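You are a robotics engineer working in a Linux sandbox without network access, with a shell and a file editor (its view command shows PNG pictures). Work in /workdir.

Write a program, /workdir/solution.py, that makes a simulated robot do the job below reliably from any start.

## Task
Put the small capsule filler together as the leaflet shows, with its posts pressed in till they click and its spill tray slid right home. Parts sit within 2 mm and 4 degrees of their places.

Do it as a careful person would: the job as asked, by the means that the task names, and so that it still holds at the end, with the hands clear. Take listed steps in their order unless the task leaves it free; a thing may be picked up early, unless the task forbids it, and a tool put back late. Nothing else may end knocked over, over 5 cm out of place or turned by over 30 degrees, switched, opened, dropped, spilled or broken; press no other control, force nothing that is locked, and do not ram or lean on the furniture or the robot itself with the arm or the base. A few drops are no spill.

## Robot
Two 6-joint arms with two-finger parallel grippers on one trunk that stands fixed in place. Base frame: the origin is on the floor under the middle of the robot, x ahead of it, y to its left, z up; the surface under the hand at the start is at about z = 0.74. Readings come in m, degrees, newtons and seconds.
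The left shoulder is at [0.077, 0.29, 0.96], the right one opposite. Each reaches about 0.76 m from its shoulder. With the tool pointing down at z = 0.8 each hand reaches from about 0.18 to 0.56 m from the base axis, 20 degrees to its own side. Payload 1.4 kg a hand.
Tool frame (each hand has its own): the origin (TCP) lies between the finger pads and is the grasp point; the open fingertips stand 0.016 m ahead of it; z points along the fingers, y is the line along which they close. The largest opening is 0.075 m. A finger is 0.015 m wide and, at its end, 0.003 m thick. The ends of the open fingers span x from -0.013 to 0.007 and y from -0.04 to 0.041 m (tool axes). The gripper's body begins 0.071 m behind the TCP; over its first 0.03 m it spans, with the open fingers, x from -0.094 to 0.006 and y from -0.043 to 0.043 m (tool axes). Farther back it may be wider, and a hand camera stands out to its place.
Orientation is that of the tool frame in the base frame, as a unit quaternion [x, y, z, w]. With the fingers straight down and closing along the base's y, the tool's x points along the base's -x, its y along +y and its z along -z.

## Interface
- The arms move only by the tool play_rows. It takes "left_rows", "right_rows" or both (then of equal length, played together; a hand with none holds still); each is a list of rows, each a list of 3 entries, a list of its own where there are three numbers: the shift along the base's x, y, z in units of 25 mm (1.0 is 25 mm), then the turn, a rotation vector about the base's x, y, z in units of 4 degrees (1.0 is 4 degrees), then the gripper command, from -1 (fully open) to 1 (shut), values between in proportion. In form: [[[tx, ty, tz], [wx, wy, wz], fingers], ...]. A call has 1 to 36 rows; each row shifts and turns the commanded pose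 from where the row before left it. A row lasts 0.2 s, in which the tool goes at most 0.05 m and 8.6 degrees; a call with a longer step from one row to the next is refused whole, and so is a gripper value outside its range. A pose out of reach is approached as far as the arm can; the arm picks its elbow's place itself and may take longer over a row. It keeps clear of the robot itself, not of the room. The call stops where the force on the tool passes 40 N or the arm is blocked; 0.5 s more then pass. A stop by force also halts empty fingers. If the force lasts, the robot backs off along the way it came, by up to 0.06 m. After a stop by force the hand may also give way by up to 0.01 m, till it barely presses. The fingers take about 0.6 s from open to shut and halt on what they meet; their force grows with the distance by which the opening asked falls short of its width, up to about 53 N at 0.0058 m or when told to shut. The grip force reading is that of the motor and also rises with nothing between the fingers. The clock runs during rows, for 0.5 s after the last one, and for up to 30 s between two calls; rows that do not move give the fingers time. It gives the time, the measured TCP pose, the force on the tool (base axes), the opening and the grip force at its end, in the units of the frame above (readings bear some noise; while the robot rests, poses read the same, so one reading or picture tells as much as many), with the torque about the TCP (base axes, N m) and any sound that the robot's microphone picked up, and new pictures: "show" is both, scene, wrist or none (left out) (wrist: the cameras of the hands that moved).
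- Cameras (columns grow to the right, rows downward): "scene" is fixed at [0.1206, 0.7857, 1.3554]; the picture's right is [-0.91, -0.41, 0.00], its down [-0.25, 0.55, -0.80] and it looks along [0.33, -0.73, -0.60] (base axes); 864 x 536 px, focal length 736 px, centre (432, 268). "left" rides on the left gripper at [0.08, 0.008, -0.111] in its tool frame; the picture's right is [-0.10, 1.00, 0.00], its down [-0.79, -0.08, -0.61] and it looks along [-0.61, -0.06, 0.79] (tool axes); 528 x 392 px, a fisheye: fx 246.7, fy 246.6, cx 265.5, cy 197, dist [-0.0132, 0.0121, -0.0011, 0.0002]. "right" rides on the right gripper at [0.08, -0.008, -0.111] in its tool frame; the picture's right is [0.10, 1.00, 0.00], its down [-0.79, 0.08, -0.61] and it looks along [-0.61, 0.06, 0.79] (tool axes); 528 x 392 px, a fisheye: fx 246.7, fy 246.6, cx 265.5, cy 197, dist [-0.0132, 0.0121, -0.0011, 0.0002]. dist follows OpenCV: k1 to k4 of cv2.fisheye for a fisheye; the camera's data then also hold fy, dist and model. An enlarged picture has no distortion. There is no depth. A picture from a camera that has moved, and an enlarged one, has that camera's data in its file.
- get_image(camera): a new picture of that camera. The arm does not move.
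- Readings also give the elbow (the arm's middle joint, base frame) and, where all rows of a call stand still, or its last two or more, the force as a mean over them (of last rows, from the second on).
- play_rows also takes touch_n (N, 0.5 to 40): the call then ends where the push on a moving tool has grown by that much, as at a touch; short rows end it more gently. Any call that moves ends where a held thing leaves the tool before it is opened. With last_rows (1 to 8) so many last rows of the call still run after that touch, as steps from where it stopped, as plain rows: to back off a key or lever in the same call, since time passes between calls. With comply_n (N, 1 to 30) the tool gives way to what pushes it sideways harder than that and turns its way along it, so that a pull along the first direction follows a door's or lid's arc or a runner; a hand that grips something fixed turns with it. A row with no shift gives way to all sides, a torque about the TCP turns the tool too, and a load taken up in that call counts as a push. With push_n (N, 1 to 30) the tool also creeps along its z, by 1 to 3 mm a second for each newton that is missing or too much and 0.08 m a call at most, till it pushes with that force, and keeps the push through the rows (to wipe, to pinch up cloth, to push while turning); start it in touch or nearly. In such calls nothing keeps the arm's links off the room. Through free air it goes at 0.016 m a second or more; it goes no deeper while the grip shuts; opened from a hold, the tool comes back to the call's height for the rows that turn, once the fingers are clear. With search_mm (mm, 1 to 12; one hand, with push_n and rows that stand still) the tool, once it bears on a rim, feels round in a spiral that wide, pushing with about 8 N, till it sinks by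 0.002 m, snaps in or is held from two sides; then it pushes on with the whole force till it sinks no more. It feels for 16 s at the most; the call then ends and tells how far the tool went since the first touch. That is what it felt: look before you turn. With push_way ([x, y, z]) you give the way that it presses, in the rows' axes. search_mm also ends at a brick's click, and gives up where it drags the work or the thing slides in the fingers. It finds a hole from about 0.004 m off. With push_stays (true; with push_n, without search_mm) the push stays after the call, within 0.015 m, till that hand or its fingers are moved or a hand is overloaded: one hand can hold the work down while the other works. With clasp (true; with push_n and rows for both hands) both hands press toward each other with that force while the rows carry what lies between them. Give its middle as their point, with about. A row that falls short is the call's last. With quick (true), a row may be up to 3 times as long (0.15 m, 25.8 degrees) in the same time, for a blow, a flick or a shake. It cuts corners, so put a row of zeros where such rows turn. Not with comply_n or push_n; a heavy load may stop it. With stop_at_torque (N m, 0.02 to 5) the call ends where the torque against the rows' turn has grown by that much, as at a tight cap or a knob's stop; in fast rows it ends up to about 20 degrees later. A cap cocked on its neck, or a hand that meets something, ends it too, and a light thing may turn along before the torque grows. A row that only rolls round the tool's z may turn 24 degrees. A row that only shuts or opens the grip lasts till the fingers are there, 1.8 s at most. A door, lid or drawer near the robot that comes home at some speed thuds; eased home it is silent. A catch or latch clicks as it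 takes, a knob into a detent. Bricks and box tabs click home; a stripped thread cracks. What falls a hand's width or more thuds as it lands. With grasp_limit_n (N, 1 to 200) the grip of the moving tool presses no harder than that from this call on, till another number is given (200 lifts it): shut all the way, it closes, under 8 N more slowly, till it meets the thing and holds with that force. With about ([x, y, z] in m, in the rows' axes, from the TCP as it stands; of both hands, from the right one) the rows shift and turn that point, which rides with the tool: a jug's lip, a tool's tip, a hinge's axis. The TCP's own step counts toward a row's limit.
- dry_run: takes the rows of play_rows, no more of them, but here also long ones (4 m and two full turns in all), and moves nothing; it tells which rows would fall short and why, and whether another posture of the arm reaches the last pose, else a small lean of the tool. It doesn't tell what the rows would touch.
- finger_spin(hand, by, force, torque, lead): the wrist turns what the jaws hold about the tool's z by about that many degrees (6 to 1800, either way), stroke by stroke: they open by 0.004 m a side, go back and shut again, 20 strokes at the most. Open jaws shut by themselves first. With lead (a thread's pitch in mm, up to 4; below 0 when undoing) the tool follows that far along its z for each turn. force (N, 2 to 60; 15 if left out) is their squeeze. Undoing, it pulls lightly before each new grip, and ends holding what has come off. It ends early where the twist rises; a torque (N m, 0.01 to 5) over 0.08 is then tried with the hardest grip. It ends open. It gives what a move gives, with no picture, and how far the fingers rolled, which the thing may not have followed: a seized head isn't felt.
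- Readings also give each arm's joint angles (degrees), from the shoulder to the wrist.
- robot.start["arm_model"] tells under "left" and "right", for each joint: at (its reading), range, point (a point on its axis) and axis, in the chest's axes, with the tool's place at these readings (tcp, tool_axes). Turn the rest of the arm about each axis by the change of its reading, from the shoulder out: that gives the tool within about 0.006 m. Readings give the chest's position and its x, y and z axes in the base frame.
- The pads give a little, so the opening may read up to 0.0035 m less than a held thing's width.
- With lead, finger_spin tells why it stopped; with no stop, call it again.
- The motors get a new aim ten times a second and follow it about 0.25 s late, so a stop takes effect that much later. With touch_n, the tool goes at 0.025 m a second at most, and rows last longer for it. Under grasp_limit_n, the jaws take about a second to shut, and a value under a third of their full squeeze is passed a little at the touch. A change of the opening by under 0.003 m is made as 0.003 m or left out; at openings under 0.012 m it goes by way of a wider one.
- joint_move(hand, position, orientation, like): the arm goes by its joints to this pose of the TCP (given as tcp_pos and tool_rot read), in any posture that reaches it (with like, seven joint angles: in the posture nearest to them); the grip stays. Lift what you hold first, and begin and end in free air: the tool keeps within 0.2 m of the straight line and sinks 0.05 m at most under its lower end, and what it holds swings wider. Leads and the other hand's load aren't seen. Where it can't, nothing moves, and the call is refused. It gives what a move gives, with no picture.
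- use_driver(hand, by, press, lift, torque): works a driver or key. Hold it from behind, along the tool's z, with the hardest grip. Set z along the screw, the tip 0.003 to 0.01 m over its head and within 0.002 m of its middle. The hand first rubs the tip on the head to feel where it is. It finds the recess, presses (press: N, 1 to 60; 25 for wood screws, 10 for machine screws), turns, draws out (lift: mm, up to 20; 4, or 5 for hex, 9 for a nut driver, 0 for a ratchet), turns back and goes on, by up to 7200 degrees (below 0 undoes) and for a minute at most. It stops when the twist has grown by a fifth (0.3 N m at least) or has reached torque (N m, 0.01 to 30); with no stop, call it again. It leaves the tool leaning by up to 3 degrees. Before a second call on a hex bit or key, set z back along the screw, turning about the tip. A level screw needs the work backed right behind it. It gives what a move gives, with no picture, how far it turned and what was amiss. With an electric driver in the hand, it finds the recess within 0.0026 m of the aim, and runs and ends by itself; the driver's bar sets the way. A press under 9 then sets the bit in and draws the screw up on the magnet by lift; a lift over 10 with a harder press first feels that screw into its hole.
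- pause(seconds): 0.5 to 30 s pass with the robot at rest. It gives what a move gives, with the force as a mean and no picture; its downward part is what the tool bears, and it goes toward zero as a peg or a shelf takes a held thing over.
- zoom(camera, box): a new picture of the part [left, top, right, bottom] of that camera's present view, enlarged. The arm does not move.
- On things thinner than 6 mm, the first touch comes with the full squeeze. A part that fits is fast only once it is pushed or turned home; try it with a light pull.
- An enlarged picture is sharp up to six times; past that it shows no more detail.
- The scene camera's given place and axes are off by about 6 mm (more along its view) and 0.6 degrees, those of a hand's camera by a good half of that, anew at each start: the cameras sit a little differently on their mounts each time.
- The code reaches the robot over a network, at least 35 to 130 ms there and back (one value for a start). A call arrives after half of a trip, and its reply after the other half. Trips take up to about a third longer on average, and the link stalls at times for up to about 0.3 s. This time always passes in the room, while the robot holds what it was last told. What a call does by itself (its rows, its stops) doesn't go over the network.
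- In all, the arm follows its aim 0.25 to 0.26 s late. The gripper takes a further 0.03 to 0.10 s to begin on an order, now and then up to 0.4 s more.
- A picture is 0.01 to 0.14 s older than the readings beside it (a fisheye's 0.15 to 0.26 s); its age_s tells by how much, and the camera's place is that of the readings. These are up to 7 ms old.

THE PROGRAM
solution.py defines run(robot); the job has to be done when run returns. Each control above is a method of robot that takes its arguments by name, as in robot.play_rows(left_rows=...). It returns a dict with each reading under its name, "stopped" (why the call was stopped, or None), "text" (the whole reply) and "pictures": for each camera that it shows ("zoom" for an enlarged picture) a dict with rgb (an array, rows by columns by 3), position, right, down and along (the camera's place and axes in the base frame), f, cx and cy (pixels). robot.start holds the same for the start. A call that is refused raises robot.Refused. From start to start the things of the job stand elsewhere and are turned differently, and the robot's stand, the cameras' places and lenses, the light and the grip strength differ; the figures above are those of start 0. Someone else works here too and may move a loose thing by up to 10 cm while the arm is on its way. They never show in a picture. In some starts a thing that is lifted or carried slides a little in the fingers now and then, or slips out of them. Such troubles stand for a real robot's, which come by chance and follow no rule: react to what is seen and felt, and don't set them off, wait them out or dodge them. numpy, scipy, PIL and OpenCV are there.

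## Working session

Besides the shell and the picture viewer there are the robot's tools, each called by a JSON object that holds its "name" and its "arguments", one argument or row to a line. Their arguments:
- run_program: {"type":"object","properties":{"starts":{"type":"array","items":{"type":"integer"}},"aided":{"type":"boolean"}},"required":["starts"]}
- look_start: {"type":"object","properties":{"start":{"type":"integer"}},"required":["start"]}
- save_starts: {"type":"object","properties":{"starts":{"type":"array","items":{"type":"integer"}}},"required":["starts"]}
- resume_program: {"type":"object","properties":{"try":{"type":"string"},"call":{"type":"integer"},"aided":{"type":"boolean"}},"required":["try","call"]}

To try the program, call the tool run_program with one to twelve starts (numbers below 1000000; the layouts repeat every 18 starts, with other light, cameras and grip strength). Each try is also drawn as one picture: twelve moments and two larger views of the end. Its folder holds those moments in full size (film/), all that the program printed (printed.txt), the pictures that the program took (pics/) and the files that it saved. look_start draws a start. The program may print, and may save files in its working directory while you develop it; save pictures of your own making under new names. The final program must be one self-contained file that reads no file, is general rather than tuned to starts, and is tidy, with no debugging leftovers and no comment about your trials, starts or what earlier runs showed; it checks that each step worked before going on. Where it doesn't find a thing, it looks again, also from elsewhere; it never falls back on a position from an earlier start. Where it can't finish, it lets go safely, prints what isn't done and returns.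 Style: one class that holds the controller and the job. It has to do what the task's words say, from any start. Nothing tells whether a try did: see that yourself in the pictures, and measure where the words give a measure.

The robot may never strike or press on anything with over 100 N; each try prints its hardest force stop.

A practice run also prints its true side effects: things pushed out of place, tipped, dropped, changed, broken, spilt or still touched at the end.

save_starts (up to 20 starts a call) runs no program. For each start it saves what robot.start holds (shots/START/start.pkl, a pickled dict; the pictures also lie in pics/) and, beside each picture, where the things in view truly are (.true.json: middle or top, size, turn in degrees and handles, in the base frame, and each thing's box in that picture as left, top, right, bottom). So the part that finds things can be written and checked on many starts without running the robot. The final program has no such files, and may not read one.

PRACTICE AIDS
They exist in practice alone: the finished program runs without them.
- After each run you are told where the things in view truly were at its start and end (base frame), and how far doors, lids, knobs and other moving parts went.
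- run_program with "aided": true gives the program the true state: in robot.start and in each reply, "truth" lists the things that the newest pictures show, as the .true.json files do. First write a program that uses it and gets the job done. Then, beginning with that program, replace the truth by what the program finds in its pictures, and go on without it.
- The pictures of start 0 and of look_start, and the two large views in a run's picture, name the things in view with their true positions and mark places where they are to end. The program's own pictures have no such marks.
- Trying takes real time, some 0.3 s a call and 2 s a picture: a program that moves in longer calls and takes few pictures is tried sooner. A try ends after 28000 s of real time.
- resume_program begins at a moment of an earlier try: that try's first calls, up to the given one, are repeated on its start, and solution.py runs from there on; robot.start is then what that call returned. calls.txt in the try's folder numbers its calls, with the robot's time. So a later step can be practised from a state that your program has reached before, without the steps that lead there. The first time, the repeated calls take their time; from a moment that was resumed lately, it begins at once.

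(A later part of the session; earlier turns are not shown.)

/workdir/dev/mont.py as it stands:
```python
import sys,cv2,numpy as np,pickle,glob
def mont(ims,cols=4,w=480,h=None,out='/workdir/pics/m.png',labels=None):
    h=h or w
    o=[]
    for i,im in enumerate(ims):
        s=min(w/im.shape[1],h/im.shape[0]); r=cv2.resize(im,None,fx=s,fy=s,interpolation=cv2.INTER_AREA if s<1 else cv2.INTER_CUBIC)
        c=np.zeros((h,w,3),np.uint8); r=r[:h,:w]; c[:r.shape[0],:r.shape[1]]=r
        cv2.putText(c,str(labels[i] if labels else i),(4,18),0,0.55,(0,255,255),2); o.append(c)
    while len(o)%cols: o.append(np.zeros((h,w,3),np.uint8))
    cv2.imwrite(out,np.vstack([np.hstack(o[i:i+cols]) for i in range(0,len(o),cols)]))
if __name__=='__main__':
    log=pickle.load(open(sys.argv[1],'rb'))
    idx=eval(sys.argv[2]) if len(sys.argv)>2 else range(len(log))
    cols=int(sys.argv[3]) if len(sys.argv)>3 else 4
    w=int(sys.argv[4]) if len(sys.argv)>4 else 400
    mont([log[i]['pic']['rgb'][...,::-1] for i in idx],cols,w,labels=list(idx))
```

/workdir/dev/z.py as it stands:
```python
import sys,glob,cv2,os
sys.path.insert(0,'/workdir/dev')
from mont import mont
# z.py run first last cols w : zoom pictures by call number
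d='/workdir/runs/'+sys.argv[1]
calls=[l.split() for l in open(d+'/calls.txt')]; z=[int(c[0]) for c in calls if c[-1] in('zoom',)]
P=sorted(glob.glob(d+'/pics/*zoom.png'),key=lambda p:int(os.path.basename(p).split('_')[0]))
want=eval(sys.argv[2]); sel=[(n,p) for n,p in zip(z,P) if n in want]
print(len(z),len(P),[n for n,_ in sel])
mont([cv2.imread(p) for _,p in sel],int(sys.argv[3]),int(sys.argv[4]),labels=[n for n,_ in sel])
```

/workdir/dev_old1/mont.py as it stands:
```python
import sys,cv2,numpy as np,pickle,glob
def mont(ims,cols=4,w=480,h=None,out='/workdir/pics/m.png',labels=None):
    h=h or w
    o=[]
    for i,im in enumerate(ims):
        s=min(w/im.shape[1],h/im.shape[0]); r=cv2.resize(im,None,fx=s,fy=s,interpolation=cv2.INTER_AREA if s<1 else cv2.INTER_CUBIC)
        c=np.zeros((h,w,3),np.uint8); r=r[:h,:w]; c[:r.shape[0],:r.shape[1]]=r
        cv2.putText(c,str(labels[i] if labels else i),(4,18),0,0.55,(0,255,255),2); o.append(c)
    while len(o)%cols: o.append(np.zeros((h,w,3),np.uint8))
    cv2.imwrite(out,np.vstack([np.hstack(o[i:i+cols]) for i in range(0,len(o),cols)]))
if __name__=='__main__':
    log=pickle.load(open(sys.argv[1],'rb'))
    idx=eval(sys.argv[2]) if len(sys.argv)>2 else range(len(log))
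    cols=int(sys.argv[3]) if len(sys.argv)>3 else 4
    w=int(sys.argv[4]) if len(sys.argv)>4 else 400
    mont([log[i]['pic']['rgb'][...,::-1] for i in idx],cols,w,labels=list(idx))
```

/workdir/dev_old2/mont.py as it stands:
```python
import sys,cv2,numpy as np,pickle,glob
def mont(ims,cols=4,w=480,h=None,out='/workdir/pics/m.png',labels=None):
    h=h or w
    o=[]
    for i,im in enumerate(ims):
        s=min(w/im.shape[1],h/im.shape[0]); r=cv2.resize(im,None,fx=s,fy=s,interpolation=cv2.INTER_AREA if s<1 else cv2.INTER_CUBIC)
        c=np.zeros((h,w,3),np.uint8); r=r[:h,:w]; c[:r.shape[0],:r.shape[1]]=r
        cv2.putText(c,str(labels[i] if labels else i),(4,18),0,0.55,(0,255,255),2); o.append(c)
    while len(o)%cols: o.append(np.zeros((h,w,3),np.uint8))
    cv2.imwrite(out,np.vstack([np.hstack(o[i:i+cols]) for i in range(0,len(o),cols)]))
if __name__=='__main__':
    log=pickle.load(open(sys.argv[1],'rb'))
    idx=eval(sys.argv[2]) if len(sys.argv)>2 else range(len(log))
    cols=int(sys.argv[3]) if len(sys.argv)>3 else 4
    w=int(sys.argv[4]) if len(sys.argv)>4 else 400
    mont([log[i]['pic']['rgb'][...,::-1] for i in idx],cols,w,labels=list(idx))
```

View /workdir/pics/m137.png

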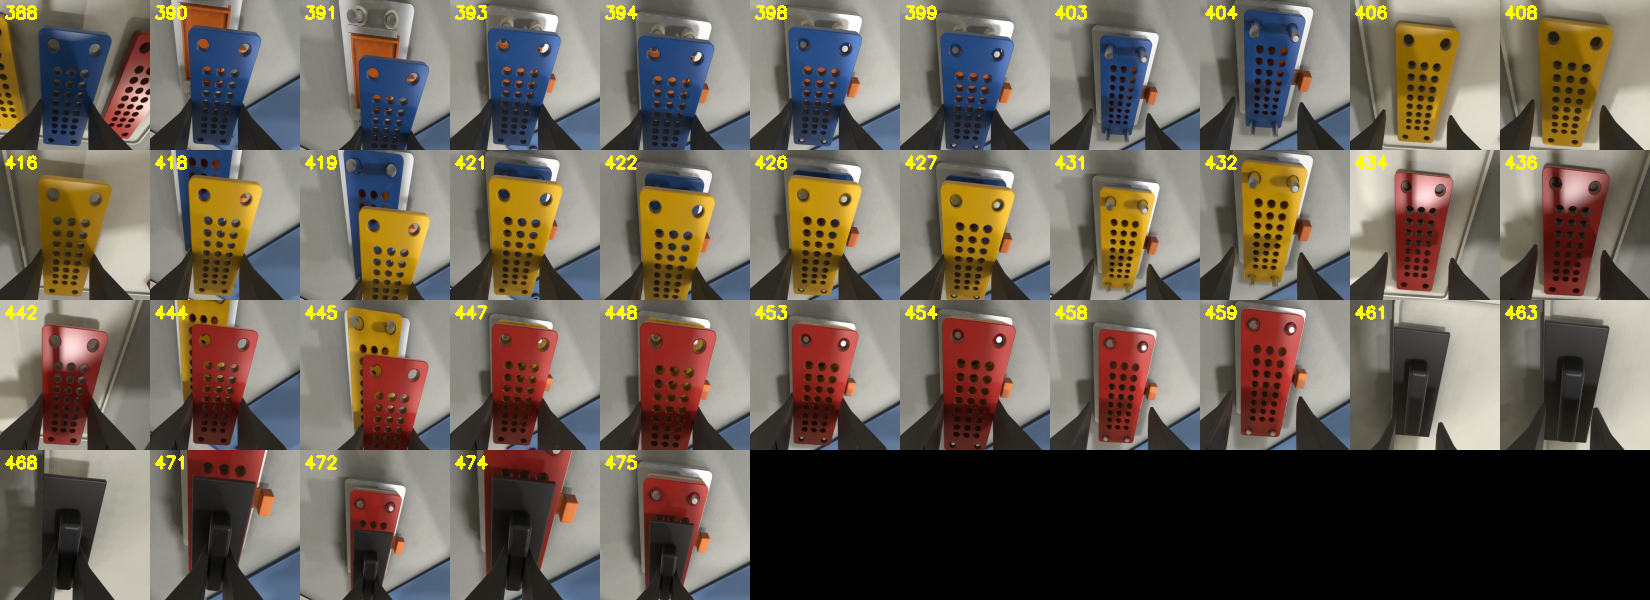

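View /workdir/pics/m.png

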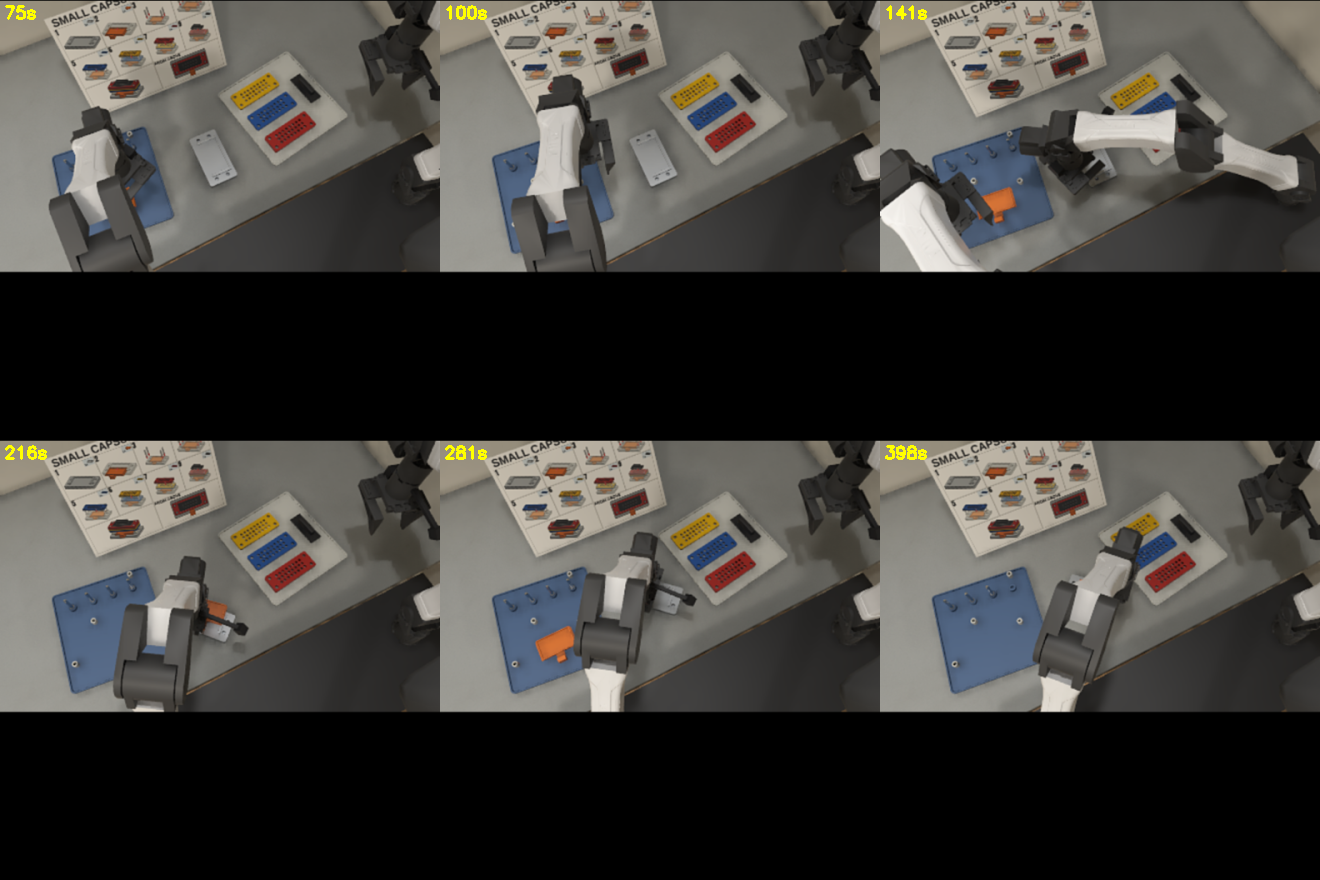

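```bash
cd /workdir; python3 dev/z.py 060_start137 "list(range(74,104))+list(range(358,390))" 11 150; grep -n -i "stop\|left the" runs/060_start137/calls.txt | head
```

```text
204 204 [74, 76, 79, 81, 92, 94, 96, 98, 103, 359, 361, 367, 370, 371, 373, 374, 376, 377, 379, 381, 383, 388]
```

View /workdir/pics/m.png

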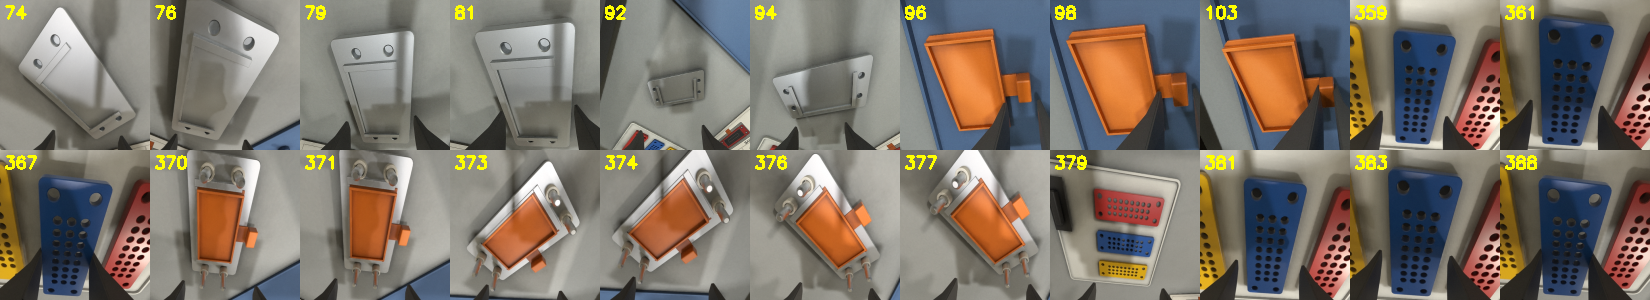

